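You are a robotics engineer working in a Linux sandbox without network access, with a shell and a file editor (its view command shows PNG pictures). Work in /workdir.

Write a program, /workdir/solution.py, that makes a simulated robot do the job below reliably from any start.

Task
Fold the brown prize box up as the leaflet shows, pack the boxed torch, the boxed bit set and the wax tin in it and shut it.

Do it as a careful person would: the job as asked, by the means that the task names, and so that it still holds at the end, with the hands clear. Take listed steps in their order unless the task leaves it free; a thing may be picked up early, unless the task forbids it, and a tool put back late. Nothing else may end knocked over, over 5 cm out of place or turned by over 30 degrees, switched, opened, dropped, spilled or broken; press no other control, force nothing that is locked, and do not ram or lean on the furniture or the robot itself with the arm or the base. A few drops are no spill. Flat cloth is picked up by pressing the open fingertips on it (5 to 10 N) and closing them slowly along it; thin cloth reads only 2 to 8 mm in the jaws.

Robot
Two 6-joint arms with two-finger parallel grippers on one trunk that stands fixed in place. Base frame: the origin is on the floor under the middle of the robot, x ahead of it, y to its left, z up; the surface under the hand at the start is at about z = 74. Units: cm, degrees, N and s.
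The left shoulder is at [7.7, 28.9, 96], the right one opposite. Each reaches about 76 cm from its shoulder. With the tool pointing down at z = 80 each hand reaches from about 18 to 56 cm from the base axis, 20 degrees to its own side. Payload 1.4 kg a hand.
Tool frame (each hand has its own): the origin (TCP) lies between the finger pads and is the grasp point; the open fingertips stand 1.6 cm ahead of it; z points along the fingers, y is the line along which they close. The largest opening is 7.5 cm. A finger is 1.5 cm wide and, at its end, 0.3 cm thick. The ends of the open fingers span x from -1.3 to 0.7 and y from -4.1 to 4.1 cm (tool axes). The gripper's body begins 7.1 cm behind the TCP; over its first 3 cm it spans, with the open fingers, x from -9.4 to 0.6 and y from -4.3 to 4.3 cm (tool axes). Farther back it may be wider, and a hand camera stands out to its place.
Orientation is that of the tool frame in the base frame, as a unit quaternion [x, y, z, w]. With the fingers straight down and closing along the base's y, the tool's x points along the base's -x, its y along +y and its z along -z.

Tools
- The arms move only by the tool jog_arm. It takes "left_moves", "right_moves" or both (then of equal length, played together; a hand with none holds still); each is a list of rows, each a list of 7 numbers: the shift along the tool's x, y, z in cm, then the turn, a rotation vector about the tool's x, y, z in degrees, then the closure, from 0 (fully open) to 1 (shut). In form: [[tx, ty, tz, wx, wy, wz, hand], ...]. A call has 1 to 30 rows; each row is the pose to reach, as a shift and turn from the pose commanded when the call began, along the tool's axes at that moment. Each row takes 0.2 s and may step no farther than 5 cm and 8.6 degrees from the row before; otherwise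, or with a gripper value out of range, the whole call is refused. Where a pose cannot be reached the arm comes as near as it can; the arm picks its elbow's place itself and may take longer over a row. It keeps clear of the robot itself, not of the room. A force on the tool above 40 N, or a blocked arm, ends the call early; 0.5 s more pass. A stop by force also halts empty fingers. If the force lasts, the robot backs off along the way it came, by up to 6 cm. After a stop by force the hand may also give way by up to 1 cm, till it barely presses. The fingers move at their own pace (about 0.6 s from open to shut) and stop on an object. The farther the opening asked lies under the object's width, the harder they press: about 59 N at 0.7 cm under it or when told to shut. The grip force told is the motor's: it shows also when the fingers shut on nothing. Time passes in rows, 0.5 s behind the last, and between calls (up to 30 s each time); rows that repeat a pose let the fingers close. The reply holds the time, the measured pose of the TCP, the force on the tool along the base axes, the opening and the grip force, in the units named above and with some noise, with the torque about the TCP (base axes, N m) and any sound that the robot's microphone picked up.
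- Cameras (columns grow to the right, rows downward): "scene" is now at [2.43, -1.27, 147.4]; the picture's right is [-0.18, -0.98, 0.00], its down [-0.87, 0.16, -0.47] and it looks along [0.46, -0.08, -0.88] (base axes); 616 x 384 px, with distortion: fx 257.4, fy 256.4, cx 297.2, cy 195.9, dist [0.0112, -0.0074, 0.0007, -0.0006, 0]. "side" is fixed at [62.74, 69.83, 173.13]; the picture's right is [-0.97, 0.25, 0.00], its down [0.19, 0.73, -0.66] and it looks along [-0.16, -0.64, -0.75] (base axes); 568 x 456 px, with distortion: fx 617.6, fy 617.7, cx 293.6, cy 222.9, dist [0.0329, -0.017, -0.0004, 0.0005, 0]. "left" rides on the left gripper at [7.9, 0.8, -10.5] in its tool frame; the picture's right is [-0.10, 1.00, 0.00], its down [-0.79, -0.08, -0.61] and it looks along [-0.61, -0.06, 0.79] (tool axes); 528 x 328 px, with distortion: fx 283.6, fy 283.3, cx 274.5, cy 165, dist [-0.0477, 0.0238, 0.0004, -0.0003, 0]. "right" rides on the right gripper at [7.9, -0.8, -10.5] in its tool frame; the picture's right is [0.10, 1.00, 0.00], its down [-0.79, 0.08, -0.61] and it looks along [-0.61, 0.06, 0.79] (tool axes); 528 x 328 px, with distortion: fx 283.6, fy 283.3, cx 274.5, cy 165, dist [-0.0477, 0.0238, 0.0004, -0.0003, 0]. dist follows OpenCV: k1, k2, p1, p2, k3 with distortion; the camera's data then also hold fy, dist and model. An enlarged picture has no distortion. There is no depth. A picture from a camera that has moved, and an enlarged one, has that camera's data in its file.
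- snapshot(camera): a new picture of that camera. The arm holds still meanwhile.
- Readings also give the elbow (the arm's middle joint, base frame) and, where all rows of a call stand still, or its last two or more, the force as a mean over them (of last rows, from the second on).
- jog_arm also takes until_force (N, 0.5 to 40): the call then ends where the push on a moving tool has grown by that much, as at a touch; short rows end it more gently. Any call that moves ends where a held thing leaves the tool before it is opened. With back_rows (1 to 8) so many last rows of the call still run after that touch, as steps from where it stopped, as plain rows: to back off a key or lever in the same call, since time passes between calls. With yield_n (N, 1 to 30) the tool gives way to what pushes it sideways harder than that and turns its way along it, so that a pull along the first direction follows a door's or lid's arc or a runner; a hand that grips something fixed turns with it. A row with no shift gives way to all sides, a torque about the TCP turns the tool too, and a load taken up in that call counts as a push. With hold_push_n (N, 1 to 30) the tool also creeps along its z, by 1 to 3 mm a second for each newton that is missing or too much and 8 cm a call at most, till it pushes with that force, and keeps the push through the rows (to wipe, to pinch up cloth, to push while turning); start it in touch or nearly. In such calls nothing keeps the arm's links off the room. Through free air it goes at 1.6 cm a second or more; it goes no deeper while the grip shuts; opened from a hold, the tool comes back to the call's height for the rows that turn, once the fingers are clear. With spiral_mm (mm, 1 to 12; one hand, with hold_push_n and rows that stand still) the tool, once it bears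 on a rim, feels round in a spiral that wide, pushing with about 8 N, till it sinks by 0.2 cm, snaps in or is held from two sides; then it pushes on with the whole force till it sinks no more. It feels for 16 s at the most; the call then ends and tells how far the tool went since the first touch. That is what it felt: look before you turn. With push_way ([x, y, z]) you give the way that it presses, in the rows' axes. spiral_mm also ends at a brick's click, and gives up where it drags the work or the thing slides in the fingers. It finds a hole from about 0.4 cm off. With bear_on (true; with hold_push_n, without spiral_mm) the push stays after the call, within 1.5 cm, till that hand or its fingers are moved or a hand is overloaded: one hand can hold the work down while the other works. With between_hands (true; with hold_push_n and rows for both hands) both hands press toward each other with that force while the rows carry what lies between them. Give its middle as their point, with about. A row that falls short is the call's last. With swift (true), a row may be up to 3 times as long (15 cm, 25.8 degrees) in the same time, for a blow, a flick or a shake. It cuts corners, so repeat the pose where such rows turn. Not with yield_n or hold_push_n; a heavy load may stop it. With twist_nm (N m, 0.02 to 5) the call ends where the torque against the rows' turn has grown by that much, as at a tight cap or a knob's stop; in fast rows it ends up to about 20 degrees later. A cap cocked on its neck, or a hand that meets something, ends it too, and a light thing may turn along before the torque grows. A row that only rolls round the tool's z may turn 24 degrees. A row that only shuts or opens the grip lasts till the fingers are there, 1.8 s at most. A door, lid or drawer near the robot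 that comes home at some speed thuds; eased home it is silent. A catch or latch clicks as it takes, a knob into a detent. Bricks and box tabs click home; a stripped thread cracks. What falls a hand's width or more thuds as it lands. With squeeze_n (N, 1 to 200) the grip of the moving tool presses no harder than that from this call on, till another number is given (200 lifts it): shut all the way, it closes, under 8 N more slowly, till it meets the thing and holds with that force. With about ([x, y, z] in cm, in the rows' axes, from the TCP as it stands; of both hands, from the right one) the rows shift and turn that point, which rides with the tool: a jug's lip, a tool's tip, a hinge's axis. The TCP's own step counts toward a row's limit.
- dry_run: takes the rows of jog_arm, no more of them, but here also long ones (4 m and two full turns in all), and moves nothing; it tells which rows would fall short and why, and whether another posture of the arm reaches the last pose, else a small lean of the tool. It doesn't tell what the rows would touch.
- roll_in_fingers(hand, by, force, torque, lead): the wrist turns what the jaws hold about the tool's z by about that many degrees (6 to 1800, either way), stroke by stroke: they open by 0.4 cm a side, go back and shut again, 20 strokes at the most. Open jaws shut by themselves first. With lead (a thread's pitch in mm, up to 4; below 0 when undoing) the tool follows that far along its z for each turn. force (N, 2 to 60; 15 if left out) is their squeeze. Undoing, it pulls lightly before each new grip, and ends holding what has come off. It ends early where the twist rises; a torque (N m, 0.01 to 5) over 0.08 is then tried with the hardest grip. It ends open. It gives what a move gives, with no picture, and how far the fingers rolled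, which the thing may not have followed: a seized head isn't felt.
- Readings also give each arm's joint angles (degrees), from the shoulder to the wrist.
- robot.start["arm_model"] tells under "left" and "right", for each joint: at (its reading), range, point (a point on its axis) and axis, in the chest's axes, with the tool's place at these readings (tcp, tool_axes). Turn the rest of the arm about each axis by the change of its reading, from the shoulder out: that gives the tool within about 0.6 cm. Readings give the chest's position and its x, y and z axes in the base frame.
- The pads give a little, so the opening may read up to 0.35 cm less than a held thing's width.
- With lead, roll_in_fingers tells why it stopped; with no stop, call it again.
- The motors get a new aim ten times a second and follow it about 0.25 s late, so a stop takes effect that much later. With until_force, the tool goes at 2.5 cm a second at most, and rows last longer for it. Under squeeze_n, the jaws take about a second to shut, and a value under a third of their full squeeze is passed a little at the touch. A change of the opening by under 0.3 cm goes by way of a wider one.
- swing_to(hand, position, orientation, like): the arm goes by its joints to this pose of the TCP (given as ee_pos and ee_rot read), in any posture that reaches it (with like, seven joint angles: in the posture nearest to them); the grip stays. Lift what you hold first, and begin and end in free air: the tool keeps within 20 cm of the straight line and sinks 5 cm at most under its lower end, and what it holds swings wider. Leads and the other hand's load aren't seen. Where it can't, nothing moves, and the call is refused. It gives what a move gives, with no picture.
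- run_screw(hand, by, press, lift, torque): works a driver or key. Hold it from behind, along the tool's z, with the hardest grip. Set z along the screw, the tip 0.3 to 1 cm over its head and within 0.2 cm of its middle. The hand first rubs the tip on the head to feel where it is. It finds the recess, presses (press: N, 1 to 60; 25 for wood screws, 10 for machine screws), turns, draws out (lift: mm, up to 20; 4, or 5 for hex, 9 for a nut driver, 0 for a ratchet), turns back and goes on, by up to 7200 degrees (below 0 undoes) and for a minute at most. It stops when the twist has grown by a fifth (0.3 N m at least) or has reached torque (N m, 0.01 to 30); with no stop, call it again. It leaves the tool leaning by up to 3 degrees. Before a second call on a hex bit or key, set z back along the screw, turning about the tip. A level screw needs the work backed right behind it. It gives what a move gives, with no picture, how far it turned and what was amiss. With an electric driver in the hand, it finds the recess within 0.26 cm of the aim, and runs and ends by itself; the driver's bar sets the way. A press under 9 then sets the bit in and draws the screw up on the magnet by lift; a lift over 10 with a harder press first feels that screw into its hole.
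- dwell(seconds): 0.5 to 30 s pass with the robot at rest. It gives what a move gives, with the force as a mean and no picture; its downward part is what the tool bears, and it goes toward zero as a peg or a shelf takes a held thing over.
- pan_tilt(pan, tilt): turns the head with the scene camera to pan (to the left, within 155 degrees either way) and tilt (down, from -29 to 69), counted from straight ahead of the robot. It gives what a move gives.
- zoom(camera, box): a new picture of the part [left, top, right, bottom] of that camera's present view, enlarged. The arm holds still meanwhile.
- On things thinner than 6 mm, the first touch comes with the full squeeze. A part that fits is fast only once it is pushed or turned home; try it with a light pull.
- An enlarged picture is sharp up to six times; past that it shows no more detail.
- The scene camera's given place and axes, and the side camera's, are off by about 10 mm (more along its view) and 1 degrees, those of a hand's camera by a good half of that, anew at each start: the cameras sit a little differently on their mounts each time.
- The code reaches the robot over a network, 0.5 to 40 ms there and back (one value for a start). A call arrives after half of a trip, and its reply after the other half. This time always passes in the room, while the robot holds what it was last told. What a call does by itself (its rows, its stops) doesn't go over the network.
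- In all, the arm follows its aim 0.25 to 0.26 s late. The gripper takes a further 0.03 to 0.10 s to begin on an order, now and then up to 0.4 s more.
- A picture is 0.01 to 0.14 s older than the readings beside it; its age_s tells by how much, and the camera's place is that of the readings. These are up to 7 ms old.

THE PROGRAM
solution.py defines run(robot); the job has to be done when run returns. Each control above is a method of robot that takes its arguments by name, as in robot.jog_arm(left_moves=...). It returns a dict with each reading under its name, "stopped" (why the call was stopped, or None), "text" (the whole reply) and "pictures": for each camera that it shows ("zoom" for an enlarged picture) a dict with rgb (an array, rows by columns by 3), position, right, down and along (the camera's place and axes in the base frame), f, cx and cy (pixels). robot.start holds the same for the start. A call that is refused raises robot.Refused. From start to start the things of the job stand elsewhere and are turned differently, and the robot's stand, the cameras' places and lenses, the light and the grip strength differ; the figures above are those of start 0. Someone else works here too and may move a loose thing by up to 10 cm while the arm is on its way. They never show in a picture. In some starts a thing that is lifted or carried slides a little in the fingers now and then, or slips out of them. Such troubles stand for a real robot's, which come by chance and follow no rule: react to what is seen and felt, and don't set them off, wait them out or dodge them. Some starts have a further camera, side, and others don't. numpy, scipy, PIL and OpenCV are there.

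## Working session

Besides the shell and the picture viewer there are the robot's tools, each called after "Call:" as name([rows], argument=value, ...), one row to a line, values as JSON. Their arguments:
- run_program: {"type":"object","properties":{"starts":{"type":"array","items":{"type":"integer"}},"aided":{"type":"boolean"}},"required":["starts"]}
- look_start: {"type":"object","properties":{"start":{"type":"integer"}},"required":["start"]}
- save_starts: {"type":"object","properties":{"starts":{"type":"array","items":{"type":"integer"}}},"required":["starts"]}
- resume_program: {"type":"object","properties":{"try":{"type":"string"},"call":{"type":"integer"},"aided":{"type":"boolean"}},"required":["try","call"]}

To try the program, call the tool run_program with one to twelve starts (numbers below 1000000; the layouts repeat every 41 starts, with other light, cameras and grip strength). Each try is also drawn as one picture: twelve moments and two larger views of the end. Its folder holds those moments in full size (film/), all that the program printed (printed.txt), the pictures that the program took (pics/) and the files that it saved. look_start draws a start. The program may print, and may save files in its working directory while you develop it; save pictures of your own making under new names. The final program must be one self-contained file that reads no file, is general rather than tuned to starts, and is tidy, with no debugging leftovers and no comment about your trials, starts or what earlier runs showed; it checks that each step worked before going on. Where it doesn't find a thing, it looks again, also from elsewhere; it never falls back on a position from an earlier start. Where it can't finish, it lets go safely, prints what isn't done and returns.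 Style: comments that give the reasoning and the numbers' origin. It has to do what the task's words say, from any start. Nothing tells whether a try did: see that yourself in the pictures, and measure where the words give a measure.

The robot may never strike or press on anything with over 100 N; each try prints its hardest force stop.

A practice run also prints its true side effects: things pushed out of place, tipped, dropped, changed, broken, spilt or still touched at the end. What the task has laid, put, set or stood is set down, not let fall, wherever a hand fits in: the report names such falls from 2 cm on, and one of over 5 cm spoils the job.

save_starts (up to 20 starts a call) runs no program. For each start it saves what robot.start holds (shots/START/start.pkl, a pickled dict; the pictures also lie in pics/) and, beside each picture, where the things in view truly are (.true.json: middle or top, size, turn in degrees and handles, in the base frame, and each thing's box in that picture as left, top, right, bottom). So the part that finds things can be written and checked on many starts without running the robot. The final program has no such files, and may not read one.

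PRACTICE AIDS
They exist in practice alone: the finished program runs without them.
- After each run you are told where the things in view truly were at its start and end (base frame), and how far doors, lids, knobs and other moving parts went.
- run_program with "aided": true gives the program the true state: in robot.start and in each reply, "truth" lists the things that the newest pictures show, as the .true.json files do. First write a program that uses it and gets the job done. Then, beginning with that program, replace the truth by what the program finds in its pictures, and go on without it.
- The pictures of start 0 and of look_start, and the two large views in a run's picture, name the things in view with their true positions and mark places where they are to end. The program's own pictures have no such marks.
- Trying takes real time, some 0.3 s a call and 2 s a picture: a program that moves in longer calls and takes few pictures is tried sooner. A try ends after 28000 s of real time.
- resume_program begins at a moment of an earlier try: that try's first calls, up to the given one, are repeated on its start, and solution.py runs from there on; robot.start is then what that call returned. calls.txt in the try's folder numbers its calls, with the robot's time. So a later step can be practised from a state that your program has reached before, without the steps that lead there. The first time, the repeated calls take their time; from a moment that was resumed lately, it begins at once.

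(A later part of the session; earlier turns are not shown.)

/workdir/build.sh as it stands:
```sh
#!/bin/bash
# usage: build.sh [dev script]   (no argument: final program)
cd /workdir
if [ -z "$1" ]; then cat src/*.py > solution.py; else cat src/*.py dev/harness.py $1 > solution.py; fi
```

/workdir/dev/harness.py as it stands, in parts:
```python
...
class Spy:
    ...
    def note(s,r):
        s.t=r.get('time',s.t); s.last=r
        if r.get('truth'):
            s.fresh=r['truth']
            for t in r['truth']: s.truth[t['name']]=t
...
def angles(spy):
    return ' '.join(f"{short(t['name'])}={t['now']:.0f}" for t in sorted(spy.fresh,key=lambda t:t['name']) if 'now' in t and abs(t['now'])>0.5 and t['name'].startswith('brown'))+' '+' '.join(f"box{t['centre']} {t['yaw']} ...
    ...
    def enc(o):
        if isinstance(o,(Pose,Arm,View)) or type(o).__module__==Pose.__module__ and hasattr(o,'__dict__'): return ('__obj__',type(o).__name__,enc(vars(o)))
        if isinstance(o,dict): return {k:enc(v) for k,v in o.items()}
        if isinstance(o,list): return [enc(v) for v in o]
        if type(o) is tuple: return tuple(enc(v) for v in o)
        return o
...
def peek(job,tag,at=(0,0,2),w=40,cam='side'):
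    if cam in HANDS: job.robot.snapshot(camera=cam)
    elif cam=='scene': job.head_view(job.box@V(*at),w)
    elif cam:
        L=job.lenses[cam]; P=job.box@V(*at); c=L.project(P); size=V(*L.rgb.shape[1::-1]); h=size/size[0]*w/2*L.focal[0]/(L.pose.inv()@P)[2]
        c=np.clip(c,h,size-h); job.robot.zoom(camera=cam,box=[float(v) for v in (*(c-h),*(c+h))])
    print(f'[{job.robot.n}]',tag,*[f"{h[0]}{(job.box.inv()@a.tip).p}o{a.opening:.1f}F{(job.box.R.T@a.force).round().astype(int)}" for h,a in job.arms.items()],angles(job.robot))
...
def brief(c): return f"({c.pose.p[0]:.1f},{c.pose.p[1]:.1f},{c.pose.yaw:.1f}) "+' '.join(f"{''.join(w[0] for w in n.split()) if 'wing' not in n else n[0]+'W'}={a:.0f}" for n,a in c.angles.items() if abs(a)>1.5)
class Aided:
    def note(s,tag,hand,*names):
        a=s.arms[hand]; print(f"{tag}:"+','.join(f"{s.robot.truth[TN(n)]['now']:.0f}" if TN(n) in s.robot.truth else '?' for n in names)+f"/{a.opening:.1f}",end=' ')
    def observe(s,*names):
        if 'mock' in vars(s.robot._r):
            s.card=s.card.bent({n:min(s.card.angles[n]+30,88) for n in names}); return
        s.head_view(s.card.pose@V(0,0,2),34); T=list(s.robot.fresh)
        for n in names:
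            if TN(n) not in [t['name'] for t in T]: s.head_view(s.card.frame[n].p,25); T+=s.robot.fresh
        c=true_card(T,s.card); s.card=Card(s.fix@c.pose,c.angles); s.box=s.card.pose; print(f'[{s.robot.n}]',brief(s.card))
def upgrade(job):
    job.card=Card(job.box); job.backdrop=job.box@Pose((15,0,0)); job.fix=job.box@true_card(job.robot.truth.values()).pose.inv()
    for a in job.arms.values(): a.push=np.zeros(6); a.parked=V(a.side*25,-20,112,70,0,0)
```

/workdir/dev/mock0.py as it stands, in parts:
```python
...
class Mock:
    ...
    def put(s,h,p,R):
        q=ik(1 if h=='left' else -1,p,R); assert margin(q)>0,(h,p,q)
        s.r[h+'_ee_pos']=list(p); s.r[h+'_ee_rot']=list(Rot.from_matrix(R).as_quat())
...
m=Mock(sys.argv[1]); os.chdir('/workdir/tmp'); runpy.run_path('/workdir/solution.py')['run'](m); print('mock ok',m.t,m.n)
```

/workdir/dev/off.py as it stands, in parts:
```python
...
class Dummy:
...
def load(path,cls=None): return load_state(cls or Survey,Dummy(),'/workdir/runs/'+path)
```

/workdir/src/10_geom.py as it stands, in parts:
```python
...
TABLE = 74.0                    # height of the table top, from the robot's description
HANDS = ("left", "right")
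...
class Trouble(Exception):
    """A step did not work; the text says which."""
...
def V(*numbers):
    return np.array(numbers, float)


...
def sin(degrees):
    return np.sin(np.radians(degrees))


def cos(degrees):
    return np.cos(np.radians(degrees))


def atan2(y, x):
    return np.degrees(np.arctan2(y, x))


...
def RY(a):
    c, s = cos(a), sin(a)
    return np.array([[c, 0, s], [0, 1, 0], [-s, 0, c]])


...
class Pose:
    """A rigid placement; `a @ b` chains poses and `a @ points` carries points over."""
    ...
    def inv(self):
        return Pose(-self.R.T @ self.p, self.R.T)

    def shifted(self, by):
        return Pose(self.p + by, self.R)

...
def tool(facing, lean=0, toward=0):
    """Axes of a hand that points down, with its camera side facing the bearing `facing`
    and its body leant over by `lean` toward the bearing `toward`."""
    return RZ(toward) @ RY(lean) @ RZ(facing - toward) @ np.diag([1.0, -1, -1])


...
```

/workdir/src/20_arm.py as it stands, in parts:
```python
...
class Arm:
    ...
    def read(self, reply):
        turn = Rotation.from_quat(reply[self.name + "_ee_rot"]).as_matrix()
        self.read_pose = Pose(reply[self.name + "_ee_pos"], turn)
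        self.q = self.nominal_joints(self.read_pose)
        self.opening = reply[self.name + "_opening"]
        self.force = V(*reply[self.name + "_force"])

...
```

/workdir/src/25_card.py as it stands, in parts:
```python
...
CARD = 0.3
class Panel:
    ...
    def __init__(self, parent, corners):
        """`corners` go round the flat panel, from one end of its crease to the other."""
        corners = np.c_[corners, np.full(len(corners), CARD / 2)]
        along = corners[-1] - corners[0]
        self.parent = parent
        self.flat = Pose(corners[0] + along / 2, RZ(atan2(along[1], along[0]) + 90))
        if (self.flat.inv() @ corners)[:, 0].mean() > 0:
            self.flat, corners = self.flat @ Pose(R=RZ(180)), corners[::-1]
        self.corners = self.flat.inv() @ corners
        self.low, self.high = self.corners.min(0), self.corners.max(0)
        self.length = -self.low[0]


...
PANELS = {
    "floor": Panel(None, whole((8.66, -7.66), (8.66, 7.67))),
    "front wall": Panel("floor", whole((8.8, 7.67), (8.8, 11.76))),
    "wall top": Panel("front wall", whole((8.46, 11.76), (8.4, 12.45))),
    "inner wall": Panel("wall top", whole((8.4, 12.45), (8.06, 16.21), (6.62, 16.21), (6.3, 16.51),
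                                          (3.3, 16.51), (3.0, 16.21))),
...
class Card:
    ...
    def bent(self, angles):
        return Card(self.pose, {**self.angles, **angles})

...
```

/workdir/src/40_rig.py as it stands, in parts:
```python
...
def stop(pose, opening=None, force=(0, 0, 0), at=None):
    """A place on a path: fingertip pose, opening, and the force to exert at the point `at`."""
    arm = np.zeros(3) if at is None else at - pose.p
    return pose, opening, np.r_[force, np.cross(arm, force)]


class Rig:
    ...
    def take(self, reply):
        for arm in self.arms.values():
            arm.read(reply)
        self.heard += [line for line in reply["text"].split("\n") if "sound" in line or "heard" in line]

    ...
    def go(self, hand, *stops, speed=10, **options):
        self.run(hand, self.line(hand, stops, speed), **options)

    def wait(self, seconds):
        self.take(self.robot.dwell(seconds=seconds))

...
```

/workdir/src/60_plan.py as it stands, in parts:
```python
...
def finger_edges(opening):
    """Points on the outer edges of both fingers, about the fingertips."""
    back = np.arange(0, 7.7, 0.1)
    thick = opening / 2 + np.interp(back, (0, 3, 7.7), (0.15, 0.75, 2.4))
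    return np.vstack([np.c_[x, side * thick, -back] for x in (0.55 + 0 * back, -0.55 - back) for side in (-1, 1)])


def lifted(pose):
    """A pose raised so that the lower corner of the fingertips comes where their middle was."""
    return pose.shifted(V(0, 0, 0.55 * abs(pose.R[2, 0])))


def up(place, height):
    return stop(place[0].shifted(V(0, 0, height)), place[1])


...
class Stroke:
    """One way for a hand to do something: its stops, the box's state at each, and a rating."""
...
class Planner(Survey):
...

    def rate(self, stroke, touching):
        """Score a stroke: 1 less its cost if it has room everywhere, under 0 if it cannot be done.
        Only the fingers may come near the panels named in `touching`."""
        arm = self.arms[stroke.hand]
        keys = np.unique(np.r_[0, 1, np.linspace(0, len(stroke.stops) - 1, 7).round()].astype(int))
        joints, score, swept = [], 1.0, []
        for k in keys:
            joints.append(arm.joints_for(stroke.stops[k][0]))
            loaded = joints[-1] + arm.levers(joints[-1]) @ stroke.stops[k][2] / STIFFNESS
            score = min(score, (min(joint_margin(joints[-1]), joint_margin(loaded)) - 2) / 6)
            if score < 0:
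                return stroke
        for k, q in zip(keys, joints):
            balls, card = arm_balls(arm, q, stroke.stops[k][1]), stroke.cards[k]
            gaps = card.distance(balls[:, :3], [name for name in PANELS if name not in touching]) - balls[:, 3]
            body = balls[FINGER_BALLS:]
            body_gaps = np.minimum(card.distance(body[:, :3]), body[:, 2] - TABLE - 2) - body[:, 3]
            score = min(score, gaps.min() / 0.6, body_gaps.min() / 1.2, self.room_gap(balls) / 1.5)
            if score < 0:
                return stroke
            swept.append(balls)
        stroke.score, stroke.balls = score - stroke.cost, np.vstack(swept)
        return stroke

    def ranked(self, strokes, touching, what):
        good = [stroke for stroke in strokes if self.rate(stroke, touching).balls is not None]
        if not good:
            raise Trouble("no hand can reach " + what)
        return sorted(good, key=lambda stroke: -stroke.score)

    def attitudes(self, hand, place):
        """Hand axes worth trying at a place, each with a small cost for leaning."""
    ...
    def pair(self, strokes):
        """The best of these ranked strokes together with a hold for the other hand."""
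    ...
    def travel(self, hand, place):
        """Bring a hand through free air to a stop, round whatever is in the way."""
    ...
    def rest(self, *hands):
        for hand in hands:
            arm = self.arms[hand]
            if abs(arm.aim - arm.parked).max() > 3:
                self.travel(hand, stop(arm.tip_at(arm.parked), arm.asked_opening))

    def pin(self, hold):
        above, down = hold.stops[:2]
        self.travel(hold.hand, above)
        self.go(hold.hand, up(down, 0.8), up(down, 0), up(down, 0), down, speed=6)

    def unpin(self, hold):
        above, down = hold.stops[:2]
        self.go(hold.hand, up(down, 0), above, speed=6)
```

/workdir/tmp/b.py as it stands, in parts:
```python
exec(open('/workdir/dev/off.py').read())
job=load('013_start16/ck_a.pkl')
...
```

```bash
cd /workdir; cat dev/harness.py dev/x.py dev/mock0.py dev/off.py last.sh mont.py
```

```text
# ================================================================== development harness
import pickle, glob, os, traceback, time as _time
np.set_printoptions(precision=2, suppress=True, linewidth=170)
class Spy:
    def __init__(s, robot):
        s._r=robot; s.start=robot.start; s.Refused=robot.Refused; s.n=0; s.t=robot.start.get('time',0); s.truth={}; s.fresh=[]; s.note(robot.start)
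    def note(s,r):
        s.t=r.get('time',s.t); s.last=r
        if r.get('truth'):
            s.fresh=r['truth']
            for t in r['truth']: s.truth[t['name']]=t
    def __getattr__(s,name):
        f=getattr(s._r,name)
        def call(**k):
            r=f(**k); s.n+=1; s.note(r)
            if name in('jog_arm','dwell','swing_to'):
                for l in r['text'].split('\n'):
                    if not l.startswith(('time','left_','right_','chest','head pan','left joints allow','right joints allow','stops so far')): print(f'  >>[{s.n}]',l[:150])
            return r
        return call
def short(n): return ''.join(w[0] for w in n[16:].split()).upper()
def angles(spy):
    return ' '.join(f"{short(t['name'])}={t['now']:.0f}" for t in sorted(spy.fresh,key=lambda t:t['name']) if 'now' in t and abs(t['now'])>0.5 and t['name'].startswith('brown'))+' '+' '.join(f"box{t['centre']} {t['yaw']} {t['tilt']}" for t in spy.fresh if t['name']=='brown prize box')
def save_state(job,name):
    if 'mock' in vars(job.robot._r): return
    job.take(job.robot.dwell(seconds=0.5))
    def enc(o):
        if isinstance(o,(Pose,Arm,View)) or type(o).__module__==Pose.__module__ and hasattr(o,'__dict__'): return ('__obj__',type(o).__name__,enc(vars(o)))
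        if isinstance(o,dict): return {k:enc(v) for k,v in o.items()}
        if isinstance(o,list): return [enc(v) for v in o]
        if type(o) is tuple: return tuple(enc(v) for v in o)
        return o
    pickle.dump(dict(n=job.robot.n,t=job.robot.t,truth=job.robot.truth,state=enc({k:v for k,v in vars(job).items() if k not in('robot','shots')})),open(f'ck_{name}.pkl','wb'))
    print(f'== checkpoint {name} call {job.robot.n} t {job.robot.t}')
def load_state(cls,robot,path):
    d=pickle.load(open(path,'rb'))
    def dec(o):
        if type(o) is tuple and len(o)==3 and isinstance(o[0],str) and o[0]=='__obj__':
            x=object.__new__(globals()[o[1]]); x.__dict__.update(dec(o[2])); return x
        if isinstance(o,dict): return {k:dec(v) for k,v in o.items()}
        if isinstance(o,list): return [dec(v) for v in o]
        if type(o) is tuple: return tuple(dec(v) for v in o)
        return o
    job=object.__new__(cls); job.__dict__.update(dec(d['state'])); job.robot=robot; robot.n=d['n']; robot.truth={**d['truth'],**robot.truth}
    if 'mock' in vars(robot._r):
        for h,a in job.arms.items(): robot._r.put(h,a.commanded.p,a.commanded.R)
    return job
def peek(job,tag,at=(0,0,2),w=40,cam='side'):
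    if cam in HANDS: job.robot.snapshot(camera=cam)
    elif cam=='scene': job.head_view(job.box@V(*at),w)
    elif cam:
        L=job.lenses[cam]; P=job.box@V(*at); c=L.project(P); size=V(*L.rgb.shape[1::-1]); h=size/size[0]*w/2*L.focal[0]/(L.pose.inv()@P)[2]
        c=np.clip(c,h,size-h); job.robot.zoom(camera=cam,box=[float(v) for v in (*(c-h),*(c+h))])
    print(f'[{job.robot.n}]',tag,*[f"{h[0]}{(job.box.inv()@a.tip).p}o{a.opening:.1f}F{(job.box.R.T@a.force).round().astype(int)}" for h,a in job.arms.items()],angles(job.robot))
def refind(job,hand):
    view=job.hand_view(hand); x=np.zeros(3); sc=V(1,1,3)
    P=lambda x: job.box@Pose((x[0]*sc[0],x[1]*sc[1],0),RZ(x[2]*sc[2]))
    for reach in (12,6,3):
        uv,ac,ok=view.card_edges(P(x)@BLANK_POINTS,BLANK_NORMALS@P(x).R.T,reach)
        x,_=robust_fit(lambda y:view.misfit((P(y)@BLANK_POINTS[ok],uv[ok],ac[ok]),view.pose)/(reach/4),x)
    job.box=P(x); print('refind',x*sc,ok.sum())
def say(job,tag,h='right'):
    a=job.arms[h]; print(tag,(job.box.inv()@a.tip).p,'err',job.box.R.T@(a.tip.p-a.target.p),round(a.opening,2),'F',(job.box.R.T@a.felt).round(1),angles(job.robot))
def true_box(job):
    t=job.robot.truth['brown prize box']; return on_table(*t['centre'][:2],t['yaw']-180)
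def now(job,n): return job.robot.truth['brown prize box '+n]['now']
TN=lambda n:'brown prize box '+n.replace('near','right').replace('far','left').replace('wing','lid wing')
def true_card(things,old=None):
    T={t['name']:t for t in things}; ang=dict(old.angles) if old else {}
    ang.update({n:T[TN(n)]['now'] for n in PANELS if TN(n) in T})
    c=Card(Pose(),ang); src=[];dst=[]
    for n,p in PANELS.items():
        k='brown prize box' if n=='floor' else TN(n)
        if k in T and (n in('floor','near side','far side','front wall','back wall') or TN(p.parent) in T and n in('lid','near front ear','far front ear','near back ear','far back ear')): src.append((c.frame[n]@((p.low+p.high)/2))[:2]); dst.append(T[k]['centre'][:2])
    src=np.array(src);dst=np.array(dst); a=src-src.mean(0);b=dst-dst.mean(0)
    yaw=atan2((a[:,0]*b[:,1]-a[:,1]*b[:,0]).sum(),(a*b).sum()); p=dst.mean(0)-RZ(yaw)[:2,:2]@src.mean(0)
    return Card(on_table(*p,yaw),ang)
def brief(c): return f"({c.pose.p[0]:.1f},{c.pose.p[1]:.1f},{c.pose.yaw:.1f}) "+' '.join(f"{''.join(w[0] for w in n.split()) if 'wing' not in n else n[0]+'W'}={a:.0f}" for n,a in c.angles.items() if abs(a)>1.5)
class Aided:
    def note(s,tag,hand,*names):
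        a=s.arms[hand]; print(f"{tag}:"+','.join(f"{s.robot.truth[TN(n)]['now']:.0f}" if TN(n) in s.robot.truth else '?' for n in names)+f"/{a.opening:.1f}",end=' ')
    def observe(s,*names):
        if 'mock' in vars(s.robot._r):
            s.card=s.card.bent({n:min(s.card.angles[n]+30,88) for n in names}); return
        s.head_view(s.card.pose@V(0,0,2),34); T=list(s.robot.fresh)
        for n in names:
            if TN(n) not in [t['name'] for t in T]: s.head_view(s.card.frame[n].p,25); T+=s.robot.fresh
        c=true_card(T,s.card); s.card=Card(s.fix@c.pose,c.angles); s.box=s.card.pose; print(f'[{s.robot.n}]',brief(s.card))
def upgrade(job):
    job.card=Card(job.box); job.backdrop=job.box@Pose((15,0,0)); job.fix=job.box@true_card(job.robot.truth.values()).pose.inv()
    for a in job.arms.values(): a.push=np.zeros(6); a.parked=V(a.side*25,-20,112,70,0,0)
class Job(Aided,Folder): pass
def run(robot):
    robot=Spy(robot); job=load_state(Job,robot,'/workdir/runs/010_start16/ck_cal.pkl'); upgrade(job)
    job.rest('left')
    job.raise_flap('near side',(0,-4,4),131,72); save_state(job,'a')
    job.raise_flap('far side',(0,-4,4),131,72); save_state(job,'b')
import sys,pickle,json,glob,runpy,numpy as np,os
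sys.path.insert(0,'/workdir/dev')
from kin import *
class Mock:
    class Refused(Exception): pass
    def __init__(s,n):
        s.start=pickle.load(open(f'/workdir/shots/{n}/start.pkl','rb')); T={}
        for f in glob.glob(f'/workdir/shots/{n}/pics/*.true.json'):
            for t in json.load(open(f))['things']: T[t['name']]=t
        s.start['truth']=list(T.values()); s.r=dict(s.start); s.mock=True; s.t=0;s.n=0
    def reply(s,**k): s.n+=1; return dict(s.r,time=s.t,**k)
    def put(s,h,p,R):
        q=ik(1 if h=='left' else -1,p,R); assert margin(q)>0,(h,p,q)
        s.r[h+'_ee_pos']=list(p); s.r[h+'_ee_rot']=list(Rot.from_matrix(R).as_quat())
    def swing_to(s,hand,position,orientation,**k): s.put(hand,V(*position),Rot.from_quat(orientation).as_matrix()); s.t+=2; return s.reply()
    def jog_arm(s,**k):
        for h in('left','right'):
            rows=k.get(h+'_moves')
            if rows:
                p=V(*s.r[h+'_ee_pos']);R=Rot.from_quat(s.r[h+'_ee_rot']).as_matrix(); last=np.zeros(7); n=len(rows)
                for r in np.array(rows):
                    assert np.linalg.norm(r[:3]-last[:3])<=5 and np.linalg.norm(rotvec(from_rotvec(r[3:6]).T@from_rotvec(last[3:6])))<=8.6,(r,last)
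                    s.put(h,p+R@r[:3],R@from_rotvec(r[3:6])); last=r
                s.r[h+'_opening']=7.5*(1-r[6])
        s.t+=0.5+0.2*n
        return s.reply()
    def zoom(s,camera,box): return s.reply(pictures={'zoom':s.start['pictures'][camera]})
    def __getattr__(s,n): return lambda **k:s.reply()
m=Mock(sys.argv[1]); os.chdir('/workdir/tmp'); runpy.run_path('/workdir/solution.py')['run'](m); print('mock ok',m.t,m.n)
import sys,runpy,pickle,glob,json
src=''.join(open(f).read() for f in sorted(glob.glob('/workdir/src/*.py')))+open('/workdir/dev/harness.py').read()
exec(compile(src,'/workdir/tmp/all.py','exec')); open('/workdir/tmp/all.py','w').write(src)
class Dummy:
    def __init__(s): s._r=s; s.truth={}
def load(path,cls=None): return load_state(cls or Survey,Dummy(),'/workdir/runs/'+path)
#!/bin/bash
# last.sh N cols scale : montage of the last N pictures of the newest run
cd /workdir; r=$(ls -d runs/* | tail -1); python mont.py tmp/m.png ${2:-2} ${3:-1} $(ls $r/pics/*.png | tail -${1:-4})
import sys
from PIL import Image
def mont(files, out, cols=2, scale=1.0):
    ims=[Image.open(f).convert('RGB') for f in files]
    ims=[i.resize((int(i.width*scale),int(i.height*scale)),Image.LANCZOS) for i in ims]
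    w=max(i.width for i in ims);h=max(i.height for i in ims)
    rows=(len(ims)+cols-1)//cols
    M=Image.new('RGB',(w*cols,h*rows))
    for k,i in enumerate(ims): M.paste(i,((k%cols)*w,(k//cols)*h))
    M.save(out)
if __name__=='__main__':
    mont(sys.argv[4:],sys.argv[1],int(sys.argv[2]),float(sys.argv[3]))
```

View /workdir/start0/pics/000_side.png

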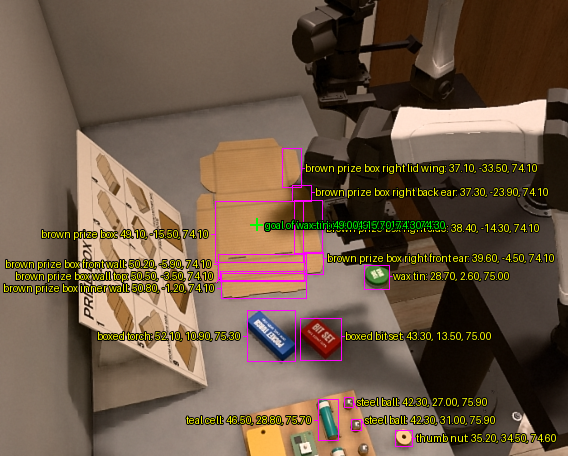

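Call:
resume_program(try="runs/010_start16", call=58, aided=true)

```text
start 16: the program crashed; ended at 287 s after 94 calls; force stops 0; side effects: none; picture: runs/028_start16/film.png
truly, at the start (base frame, cm): brown prize box middle [40.1, -11.9, 74.1], turned -177.0 degrees; boxed torch middle [54.6, 19.0, 75.3], turned -179.0 degrees; brown prize box inside top [40.1, -12.1, 74.3], turned -177.0 degrees; boxed bit set middle [30.2, 15.0, 75.0], turned -155.0 degrees; wax tin middle [40.4, 21.6, 75.0], turned 174.0 degrees; brown prize box right side middle [29.4, -12.4, 74.1], turned to 0.0 degrees (shut 90.0, open 0.0); brown prize box right front ear middle [29.0, -2.5, 74.1], turned to -0.0 degrees (shut 90.0, open 0.0); brown prize box right back ear middle [29.8, -22.0, 74.1], turned to 0.0 degrees (shut 90.0, open 0.0); brown prize box front wall middle [39.7, -2.2, 74.1], turned to -0.0 degrees (shut 90.0, open 0.0); steel ball middle [37.3, 32.0, 75.9], turned -90.0 degrees; brown prize box wall top middle [39.5, 0.2, 74.1], turned to 0.0 degrees (shut 90.0, open 0.0); brown prize box inner wall middle [39.4, 2.5, 74.1], turned to 0.0 degrees (shut 90.0, open 0.0); steel ball middle [37.3, 36.0, 75.9], turned -90.0 degrees; brown prize box back wall middle [40.5, -21.6, 74.1], turned to -0.0 degrees (shut 90.0, open 0.0); teal cell middle [41.5, 33.8, 75.7], turned -90.0 degrees; thumb nut middle [30.2, 39.5, 74.6], turned -90.0 degrees
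truly, at the end (base frame, cm): brown prize box middle [41.7, -12.3, 74.1], turned -179.0 degrees; boxed torch middle [54.6, 19.0, 75.3], turned -179.0 degrees; brown prize box inside top [41.7, -12.5, 74.3], turned -179.0 degrees; boxed bit set middle [30.2, 15.0, 75.0], turned -155.0 degrees; wax tin middle [40.4, 21.6, 75.0], turned 174.0 degrees; brown prize box right side middle [32.2, -12.5, 76.1], turned to 67.7 degrees (shut 90.0, open 0.0); brown prize box right front ear middle [32.1, -2.6, 76.0], turned to 0.0 degrees (shut 90.0, open 0.0); brown prize box right back ear middle [32.4, -22.2, 76.0], turned to 0.2 degrees (shut 90.0, open 0.0); brown prize box front wall middle [41.5, -2.6, 74.2], turned to 0.2 degrees (shut 90.0, open 0.0); brown prize box back wall middle [41.9, -22.1, 74.1], turned to 0.0 degrees (shut 90.0, open 0.0); brown prize box wall top middle [41.4, -0.2, 74.2], turned to -0.0 degrees (shut 90.0, open 0.0); brown prize box inner wall middle [41.4, 2.1, 74.2], turned to -0.0 degrees (shut 90.0, open 0.0); brown prize box right lid wing middle [32.3, -31.7, 74.2], turned to 0.1 degrees (shut 90.0, open 0.0); brown prize box left side middle [52.4, -12.1, 74.2], turned to 0.3 degrees (shut 90.0, open 0.0); brown prize box lid middle [42.0, -31.3, 74.2], turned to 0.0 degrees (shut 90.0, open 0.0); brown prize box left front ear middle [52.2, -2.3, 74.2], turned to 0.2 degrees (shut 90.0, open 0.0)
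truly, parts that move: brown prize box right side turns from 90 (shut) to 0 (open) degrees: 0 at the start, 0 to 116.4 on the way, 67.7 at the end; brown prize box right front ear turns from 90 (shut) to 0 (open) degrees: -0 at the start, -0 to -0 on the way, 0 at the end; brown prize box right back ear turns from 90 (shut) to 0 (open) degrees: 0 at the start, 0 to 0.3 on the way, 0.2 at the end; brown prize box front wall turns from 90 (shut) to 0 (open) degrees: -0 at the start, -0 to 0.5 on the way, 0.2 at the end; brown prize box wall top turns from 90 (shut) to 0 (open) degrees: 0 at the start, 0 to 0 on the way, -0 at the end; brown prize box inner wall turns from 90 (shut) to 0 (open) degrees: 0 at the start, 0 to 0 on the way, -0 at the end; brown prize box back wall turns from 90 (shut) to 0 (open) degrees: -0 at the start, -0 to 0.3 on the way, 0 at the end; brown prize box right lid wing turns from 90 (shut) to 0 (open) degrees: 0 at the start, 0 to 0.1 on the way, 0.1 at the end
sq:0/6.6 4:12/6.5 8:19/6.5 12:26/6.3 held:26/6.3 [70] (38.9,-12.1,4.1) ns=8
sq:8/6.8 7:24/6.6 13:35/6.4 20:46/5.9 held:46/5.9 [81] (38.8,-12.2,4.1) ns=21
sq:21/6.6 9:44/6.1 17:59/5.6 26:68/4.5 held:56/3.4 [92] (40.5,-12.4,2.5) ns=32
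sq:32/6.7 9:73/5.0 17:107/3.1 26:116/2.9 held:116/2.9 [104] (40.3,-12.3,2.7) ns=68
sq:85/3.1 9:99/3.1 17:105/3.1 26:112/3.0 held:112/3.0 [116] (40.3,-12.4,2.7) ns=68
sq:81/3.1 9:95/3.1 17:102/3.0 26:109/3.0 held:109/3.0 [128] (40.5,-12.5,2.7) ns=68
sq:82/3.0 9:96/3.0 17:104/3.0 26:110/2.9 held:110/2.9 [140] (40.6,-12.5,2.6) ns=68
sq:72/3.9 9:97/3.0 17:105/3.0 26:111/3.0 held:111/3.0 [152] (40.7,-12.5,2.5) ns=68
Traceback (most recent call last):
  File "solution.py", line 1069, in run
    job.raise_flap('near side',(0,-4,4),131,72); save_state(job,'a')
    ~~~~~~~~~~~~~~^^^^^^^^^^^^^^^^^^^^^^^^^^^^^
  File "solution.py", line 972, in raise_flap
    raise Trouble("the %s does not stay up" % name)
<run_path>.Trouble: the near side does not stay up
```

View /workdir/runs/028_start16/film.png

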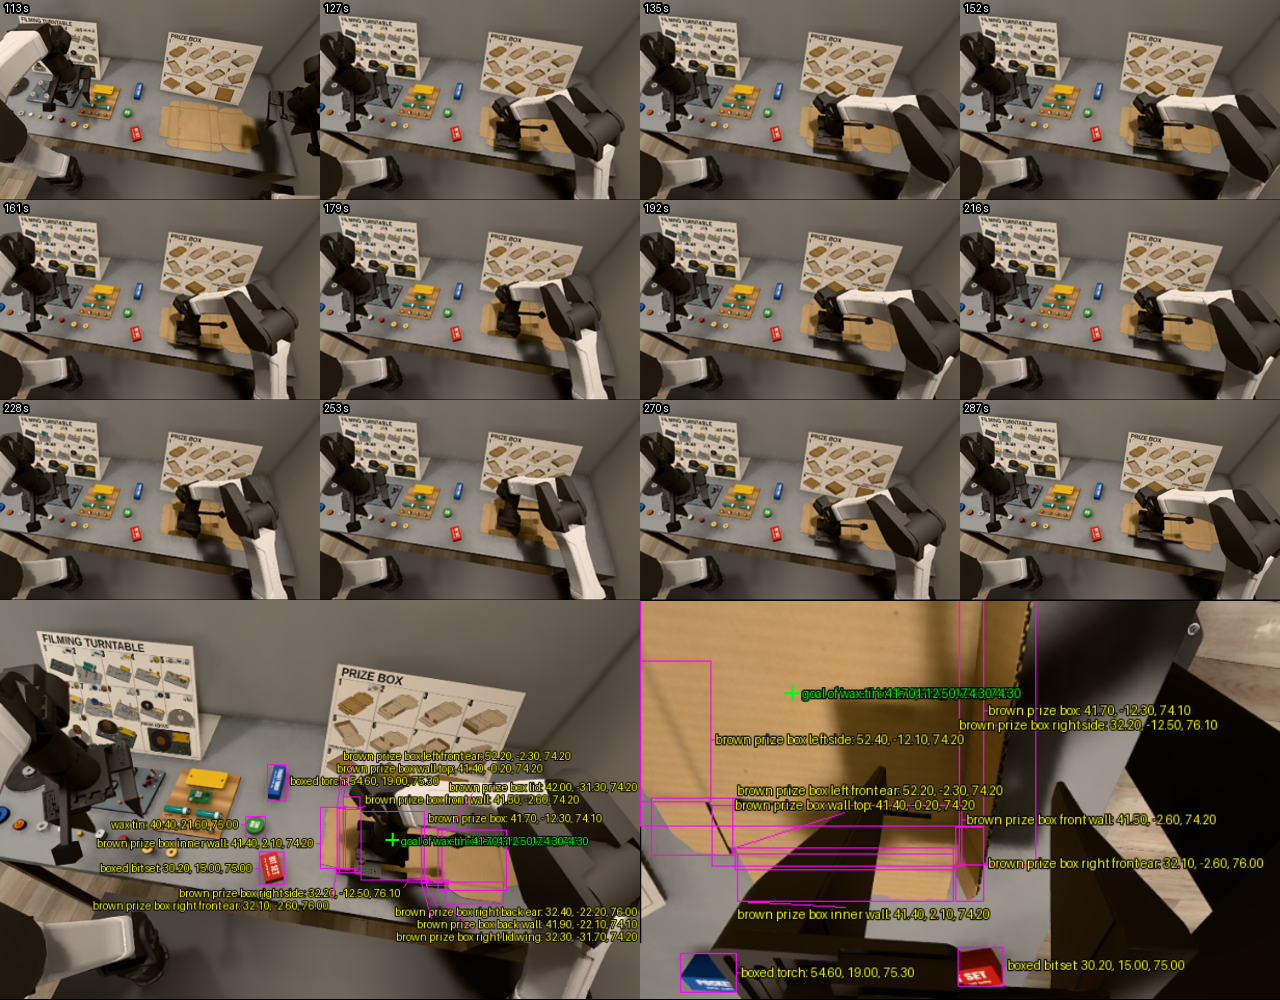

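```bash
cd /workdir; ls -la --time-style=full-iso runs/028_start16 runs/028_start16/pics | head -40; tail -5 runs/028_start16/calls.txt | cut -c1-200; ls runs/002_start0/pics runs/003_start0/pics | head -40
```

```text
runs/028_start16:
total 1564
drwxr-xr-x  4 agent agent    4096 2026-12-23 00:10:35.011528266 +0000 .
drwxr-xr-x 33 agent agent    4096 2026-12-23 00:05:38.239515749 +0000 ..
-rw-r--r--  1 agent agent    2858 1970-01-01 00:00:00.000000000 +0000 calls.txt
drwxr-xr-x  2 agent agent    4096 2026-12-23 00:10:34.995528266 +0000 film
-rw-r--r--  1 agent agent 1520255 1970-01-01 00:00:00.000000000 +0000 film.png
drwxr-xr-x  2 agent agent    4096 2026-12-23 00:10:20.048236121 +0000 pics
-rw-r--r--  1 agent agent    1206 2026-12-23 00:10:20.075527636 +0000 printed.txt
-rw-r--r--  1 agent agent   51870 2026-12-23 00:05:38.244722359 +0000 solution.py

runs/028_start16/pics:
total 2944
drwxr-xr-x 2 agent agent   4096 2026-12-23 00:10:20.048236121 +0000 .
drwxr-xr-x 4 agent agent   4096 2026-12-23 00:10:35.011528266 +0000 ..
-rw-r--r-- 1 agent agent    193 1970-01-01 00:00:00.000000000 +0000 091_zoom.json
-rw-r--r-- 1 agent agent 368419 1970-01-01 00:00:00.000000000 +0000 091_zoom.png
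-rw-r--r-- 1 agent agent    193 1970-01-01 00:00:00.000000000 +0000 104_zoom.json
-rw-r--r-- 1 agent agent 368116 1970-01-01 00:00:00.000000000 +0000 104_zoom.png
-rw-r--r-- 1 agent agent    193 1970-01-01 00:00:00.000000000 +0000 116_zoom.json
-rw-r--r-- 1 agent agent 369185 1970-01-01 00:00:00.000000000 +0000 116_zoom.png
-rw-r--r-- 1 agent agent    192 1970-01-01 00:00:00.000000000 +0000 131_zoom.json
-rw-r--r-- 1 agent agent 370020 1970-01-01 00:00:00.000000000 +0000 131_zoom.png
-rw-r--r-- 1 agent agent    193 1970-01-01 00:00:00.000000000 +0000 145_zoom.json
-rw-r--r-- 1 agent agent 370457 1970-01-01 00:00:00.000000000 +0000 145_zoom.png
-rw-r--r-- 1 agent agent    193 1970-01-01 00:00:00.000000000 +0000 159_zoom.json
-rw-r--r-- 1 agent agent 370468 1970-01-01 00:00:00.000000000 +0000 159_zoom.png
-rw-r--r-- 1 agent agent    193 1970-01-01 00:00:00.000000000 +0000 172_zoom.json
-rw-r--r-- 1 agent agent 370745 1970-01-01 00:00:00.000000000 +0000 172_zoom.png
-rw-r--r-- 1 agent agent    193 1970-01-01 00:00:00.000000000 +0000 186_zoom.json
-rw-r--r-- 1 agent agent 370946 1970-01-01 00:00:00.000000000 +0000 186_zoom.png
148 276.2 s jog_arm
149 276.9 s jog_arm
150 283.5 s dwell
151 287.0 s jog_arm
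152 287.0 s zoom
runs/002_start0/pics:
000_left.json
000_left.png
000_right.json
000_right.png
000_scene.json
000_scene.png
000_side.json
000_side.png
001_zoom.json
001_zoom.png
002_zoom.json
002_zoom.png
003_zoom.json
003_zoom.png
004_zoom.json
004_zoom.png
005_zoom.json
005_zoom.png
006_zoom.json
006_zoom.png

runs/003_start0/pics:
000_left.json
000_left.png
000_right.json
000_right.png
000_scene.json
000_scene.png
000_side.json
000_side.png
005_zoom.json
005_zoom.png
009_zoom.json
009_zoom.png
012_zoom.json
012_zoom.png
015_zoom.json
015_zoom.png
016_zoom.json
```

```bash
cd /workdir; cat > src/70_fold.py <<'EOF'


# ------------------------------------------------------------------ folding

PINCH_FORCE = 24
CREASE_TORQUE = 0.8             # N cm for each cm of crease
SET_TIME = 5                    # a fold goes on setting for about this many seconds


class Pinch:
    """A hand astride a crease: one finger stands on the card `inside` cm from it, the other is
    beyond the flap's edge. Rocking the hand about the first finger carries the flap up."""

    def __init__(self, crease, along, facing, tilt, inside):
        self.frame = crease @ Pose((inside, along, CARD / 2))
        self.axes, self.inside = tool(facing, tilt, 90), inside

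    def at(self, rock, width, force=0.0, asked=None, share=0.0):
        """`share` is the part of the force that the outer finger bears."""
        pose = lifted(self.frame @ Pose(R=RY(rock)) @ Pose((-width / 2, 0, 0), self.axes))
        return stop(pose, width if asked is None else asked, V(0, 0, -force), self.frame @ V(-share * width, 0, 0))


def touching(card, name, spot, R, force=(0, 0, 0), gap=0.0):
    """The stop at which shut fingers with these axes, their tips at `spot` of a panel, just
    meet its outer face or its edge."""
    frame, panel = card.frame[name], PANELS[name]
    tip = Pose(frame @ V(*spot, 0), R)
    local = (frame.inv() @ tip) @ finger_edges(0)
    over = ((local[:, :2] > panel.low[:2]) & (local[:, :2] < panel.high[:2])).all(1)
    return stop(tip.shifted(-frame.R[:, 2] * (local[over, 2].max() + CARD / 2 + gap)), 0, force)


def bending_force(card, name, point):
    """The least force at a point that bends this panel's crease on."""
    crease = card.crease[name]
    lever = np.cross(crease.R[:, 1], point - crease.p)
    return CREASE_TORQUE * 2 * abs(PANELS[name].corners[0, 1]) * lever / (lever @ lever)


class Folder(Planner):
    def plan_pinch(self, name, places, rock, span, touched):
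        crease, strokes = self.card.crease[name], []
        for hand, along, facing, tilt in product(HANDS, places, (-90, 90), (0, -12, 12, -24, 24)):
            pinch = Pinch(crease, along, facing, tilt, min(7.05 - span, 3.8))
            stops = [up(pinch.at(-3, 7.5), 5.5), pinch.at(-3, 7.5, PINCH_FORCE), pinch.at(rock, 6, PINCH_FORCE),
                     pinch.at(rock, 3, PINCH_FORCE)]
            strokes.append(Stroke(hand, stops, [self.card] * 4, abs(tilt) / 60 + abs(along - places[0]) / 100, pinch))
        return self.ranked(strokes, touched, "the " + name)[0]

    def pinch_stroke(self, name, places, most=None, last=None):
        """Raise a flap by one stroke; if its edge slides up the finger, fold it on to `most`."""
        last = last or name
        edge = self.card.crease[name].inv() @ (self.card.frame[last] @ V(-PANELS[last].length, 0, 0))
        angle = atan2(edge[2], -edge[0])
        span = max(-edge[0], 0) + CARD / 2 * sin(angle)
        rock = np.interp(angle, (0, 8, 18, 40), (14, 20, 26, 30))
        stroke = self.plan_pinch(name, places, rock, span, [name, last, PANELS[name].parent, "floor"])
        hand, at, inside, arm = stroke.hand, stroke.detail.at, stroke.detail.inside, self.arms[stroke.hand]
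        width, narrow = inside + span, inside + 0.7
        self.travel(hand, stroke.stops[0])
        if angle < 50:
            self.go(hand, up(at(-3.3, 7.5), 0.7))
            self.go(hand, at(-3.3, 7.5), at(-3.3, 7.5, 3, share=0.5), at(-3.3, width, 3, share=0.5),
                    at(-3.3, width, PINCH_FORCE, share=0.4), speed=2)
            arm.asked_opening = narrow
            self.go(hand, *[at(-3.3, width - 0.3, PINCH_FORCE, narrow, 0.4)] * 2, squeeze_n=14 if angle < 8 else 12)
            self.note('sq', hand, name, last)
            self.go(hand, at(-1, arm.opening, PINCH_FORCE, narrow), speed=1)
            for now in np.linspace(0, rock, 4)[1:]:
                # As the hand leans, its press helps to shut the jaws, so the motor must do less.
                self.go(hand, at(now, max(arm.opening - 0.3, narrow), PINCH_FORCE, narrow), speed=1.5,
                        squeeze_n=(14 if angle < 8 else 12.5) - PINCH_FORCE / 2 * sin(now - rock / 6))
                self.note(round(now), hand, name, last)
        else:
            self.go(hand, up(at(0, 7.5), 0.7), at(0, 7.5), at(5, 7.5, PINCH_FORCE), at(rock, 6.5, PINCH_FORCE),
                    at(rock, narrow, PINCH_FORCE), speed=4, squeeze_n=12)
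        if most and arm.opening < narrow + 0.5:
            least = (inside * sin(most) + CARD / 2 * (1 + cos(most))) / sin(most - rock)
            self.go(hand, at(rock, least, PINCH_FORCE, least - 0.1), speed=2, squeeze_n=12)
            self.wait(SET_TIME)
        else:
            self.wait(3)
        self.note('held', hand, name, last)
        arm.asked_opening = arm.opening
        self.go(hand, at(rock / 2, 7.5, 8), at(0, 7.5), up(at(0, 7.5), 5.5), speed=5, squeeze_n=200)

    def raise_flap(self, name, places, most, enough):
        for _ in range(6):
            if self.card.angles[name] > enough:
                return
            self.pinch_stroke(name, places, most)
            self.observe(name)
        raise Trouble("the %s does not stay up" % name)

    def ear_strokes(self, name, most):
        cards = [self.card.bent({name: angle}) for angle in np.linspace(self.card.angles[name], most, 9)]
        spot = -3.2, -0.3 * np.sign(self.card.frame[name].R[2, 1])
        strokes = []
        for hand in HANDS:
            for R, cost in self.attitudes(hand, cards[0].frame[name] @ V(*spot, 0)):
                sweep = [touching(card, name, spot, R, bending_force(card, name, card.frame[name] @ V(*spot, 0)))
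                         for card in cards]
                beside = touching(cards[0], name, spot, R, gap=0.9)
                stops = [up(beside, 5), beside] + sweep[1:] + [up(sweep[-1], 5)]
                aside = np.linalg.norm(beside[0].p - cards[0].frame[name] @ V(*spot, 0))
                if min(place[0].p[2] for place in stops) > TABLE + 0.9:
                    strokes.append(Stroke(hand, stops, cards[:1] + cards + cards[-1:], cost + aside / 20))
        return self.ranked(strokes, [name], "the " + name)

    def fold_ear(self, name, most):
        stroke, hold = self.pair(self.ear_strokes(name, most))
        self.rest(stroke.hand)
        self.pin(hold)
        self.travel(stroke.hand, stroke.stops[0])
        self.go(stroke.hand, *stroke.stops[1:-1], speed=6)
        self.wait(SET_TIME)
        self.note('held', stroke.hand, name)
        self.peek()
        self.go(stroke.hand, stroke.stops[-1])
        self.unpin(hold)
        self.observe(name)
EOF
python - <<'EOF'
import re
s=open('/workdir/src/25_card.py').read()
s=s.replace("self.length = -self.low[0]","self.length = -self.corners[len(corners) // 2, 0]")
open('/workdir/src/25_card.py','w').write(s)
s=open('/workdir/src/60_plan.py').read()
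s=s.replace("touching","touched")
open('/workdir/src/60_plan.py','w').write(s)
s=open('/workdir/dev/harness.py').read()
a=s.index("def save_state"); b=s.index("def peek")
s=s[:a]+'''def enc(o):
    if isinstance(o,View): return ('__obj__','View',enc({k:(v if k!='rgb' else v.shape) for k,v in vars(o).items() if k in('rgb','pose','focal','centre','dist','cast')}))
    if type(o).__module__==Pose.__module__ and hasattr(o,'__dict__'): return ('__obj__',type(o).__name__,enc(vars(o)))
    if isinstance(o,dict): return {k:enc(v) for k,v in o.items()}
    if isinstance(o,list): return [enc(v) for v in o]
    if type(o) is tuple: return tuple(enc(v) for v in o)
    if isinstance(o,np.ndarray): return o.copy()
    return o
def dec(o):
    if type(o) is tuple and len(o)==3 and isinstance(o[0],str) and o[0]=='__obj__':
        x=object.__new__(globals()[o[1]]); x.__dict__.update(dec(o[2]))
        if o[1]=='View' and type(x.rgb) is tuple: x.rgb=np.zeros(x.rgb,np.uint8)
        return x
    if isinstance(o,dict): return {k:dec(v) for k,v in o.items()}
    if isinstance(o,list): return [dec(v) for v in o]
    if type(o) is tuple: return tuple(dec(v) for v in o)
    return o
STATES={}
def keep(job):
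    r=job.robot; STATES[r.n]=dict(n=r.n,t=r.t,truth=dict(r.truth),key=[*job.arms['left'].read_pose.p,*job.arms['right'].read_pose.p],state=enc({k:v for k,v in vars(job).items() if k not in('robot','shots')}))
def mark(job,name):
    keep(job); print(f'== {name}: call {job.robot.n} t {job.robot.t}')
def load_state(cls,robot,d):
    if isinstance(d,str): d=pickle.load(open(d,'rb'))
    job=object.__new__(cls); job.__dict__.update(dec(d['state'])); job.robot=robot; robot.n=d['n']; robot.truth={**d['truth'],**robot.truth}
    if 'mock' in vars(robot._r):
        for h,a in job.arms.items(): robot._r.put(h,a.commanded.p,a.commanded.R)
    return job
def state_of(run,n):
    return pickle.load(open(glob.glob(f'/workdir/runs/{run:03d}_*/states.pkl')[0],'rb'))[n]
def resume(cls,robot):
    """find the logged state that matches robot.start"""
    if 'mock' in vars(robot._r): return load_state(cls,robot,state_of(*robot._r.at))
    key=V(*robot.start['left_ee_pos'],*robot.start['right_ee_pos'])
    for f in sorted(glob.glob('/workdir/runs/*/index.pkl'))[::-1]:
        hits=[n for n,t,k in pickle.load(open(f,'rb')) if abs(t-robot.start['time'])<0.06 and abs(key-k).max()<0.15]
        if hits:
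            print('resumed',f.split('/')[-2],hits[-1]); return load_state(cls,robot,pickle.load(open(f.replace('index','states'),'rb'))[hits[-1]])
    raise Exception('no state')
def run(robot):
    robot=Spy(robot); t0=_time.time()
    try: script(robot)
    finally:
        pickle.dump(STATES,open('states.pkl','wb')); pickle.dump([(n,d['t'],d['key']) for n,d in STATES.items()],open('index.pkl','wb'))
        print(f'end call {robot.n} t {robot.t} cpu {_time.process_time():.0f}')
'''+s[b:]
s=s.replace("class Aided:\n","class Aided:\n    def take(s,r):\n        super().take(r); keep(s)\n    def peek(s,at=(0,0,3),w=36,cam='side'):\n        if 'mock' not in vars(s.robot._r): peek(s,'',at,w,cam)\n")
s=s.replace("print(f'[{s.robot.n}]',brief(s.card))","print(f'[{s.robot.n}]',brief(s.card)); keep(s)")
s=s.replace("else '?' for n in names)","else '?' for n in dict.fromkeys(names))")
open('/workdir/dev/harness.py','w').write(s)
s=open('/workdir/dev/mock0.py').read()
s=s.replace("m=Mock(sys.argv[1]);","m=Mock(sys.argv[1]); m.at=tuple(map(int,sys.argv[2:4]));")
open('/workdir/dev/mock0.py','w').write(s)
s=open('/workdir/dev/off.py').read()
s=s.replace("def load(path,cls=None): return load_state(cls or Survey,Dummy(),'/workdir/runs/'+path)","def load(path,n=None,cls=None): return load_state(cls or Folder,Dummy(),'/workdir/runs/'+path if n is None else state_of(path,n))")
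open('/workdir/dev/off.py','w').write(s)
EOF
cat > dev/x.py <<'EOF'
class Job(Aided,Folder): pass
def script(robot):
    job=load_state(Job,robot,'/workdir/runs/010_start16/ck_cal.pkl'); upgrade(job)
    job.rest('left')
    job.raise_flap('near side',(0,-4,4),131,66); mark(job,'a')
    job.raise_flap('far side',(0,-4,4),131,66); mark(job,'b')
    job.fold_ear('near front ear',135); mark(job,'c')
    job.fold_ear('far front ear',135); mark(job,'d')
EOF
./build.sh dev/x.py; python -c "
import sys;sys.path.insert(0,'dev')
from off import *
print({n:round(p.length,2) for n,p in PANELS.items()})"; time python dev/mock0.py 16 | grep -v '>>'
```

```text
{'floor': np.float64(15.33), 'front wall': np.float64(4.09), 'wall top': np.float64(0.69), 'inner wall': np.float64(3.76), 'back wall': np.float64(4.1), 'lid': np.float64(14.36), 'lid flap': np.float64(3.16), 'near side': np.float64(4.04), 'near front ear': np.float64(5.19), 'near back ear': np.float64(4.85), 'near wing': np.float64(2.58), 'far side': np.float64(4.04), 'far front ear': np.float64(5.19), 'far back ear': np.float64(4.85), 'far wing': np.float64(2.58)}
sq:0/3.7 5:0/3.7 9:0/3.7 14:0/3.7 held:0/2.5 sq:0/4.2 9:0/4.2 19:0/4.2 28:0/4.2 held:0/2.6 held:0/2.9 == a: call 86 t 46.9
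sq:0/3.7 5:0/3.7 9:0/3.7 14:0/3.7 held:0/2.5 sq:0/4.2 9:0/4.2 19:0/4.2 28:0/4.2 held:0/2.6 held:0/2.9 == b: call 113 t 94.9
held:-0/0.0 == c: call 121 t 118.59999999999998
held:-0/0.0 == d: call 129 t 144.29999999999995
end call 129 t 144.29999999999995 cpu 9
mock ok 144.29999999999995 71
real	0m8.744s
user	0m8.492s
sys	0m0.430s
```

```bash
cd /workdir; python - <<'EOF'
s=open('/workdir/src/25_card.py').read()
s=s.replace("self.length = -self.corners[len(corners) // 2, 0]","self.length = -np.interp(0, -self.corners[:, 1].round(3), self.corners[:, 0])")
open('/workdir/src/25_card.py','w').write(s)
EOF
./build.sh dev/x.py; python -c "
import sys;sys.path.insert(0,'dev')
from off import *
print({n:float(round(p.length,2)) for n,p in PANELS.items()})"
```

```text
{'floor': 15.33, 'front wall': 4.09, 'wall top': 0.69, 'inner wall': 3.76, 'back wall': 4.1, 'lid': 14.36, 'lid flap': 3.16, 'near side': 4.04, 'near front ear': 5.19, 'near back ear': 4.85, 'near wing': 3.21, 'far side': 4.04, 'far front ear': 5.19, 'far back ear': 4.85, 'far wing': 3.21}
```

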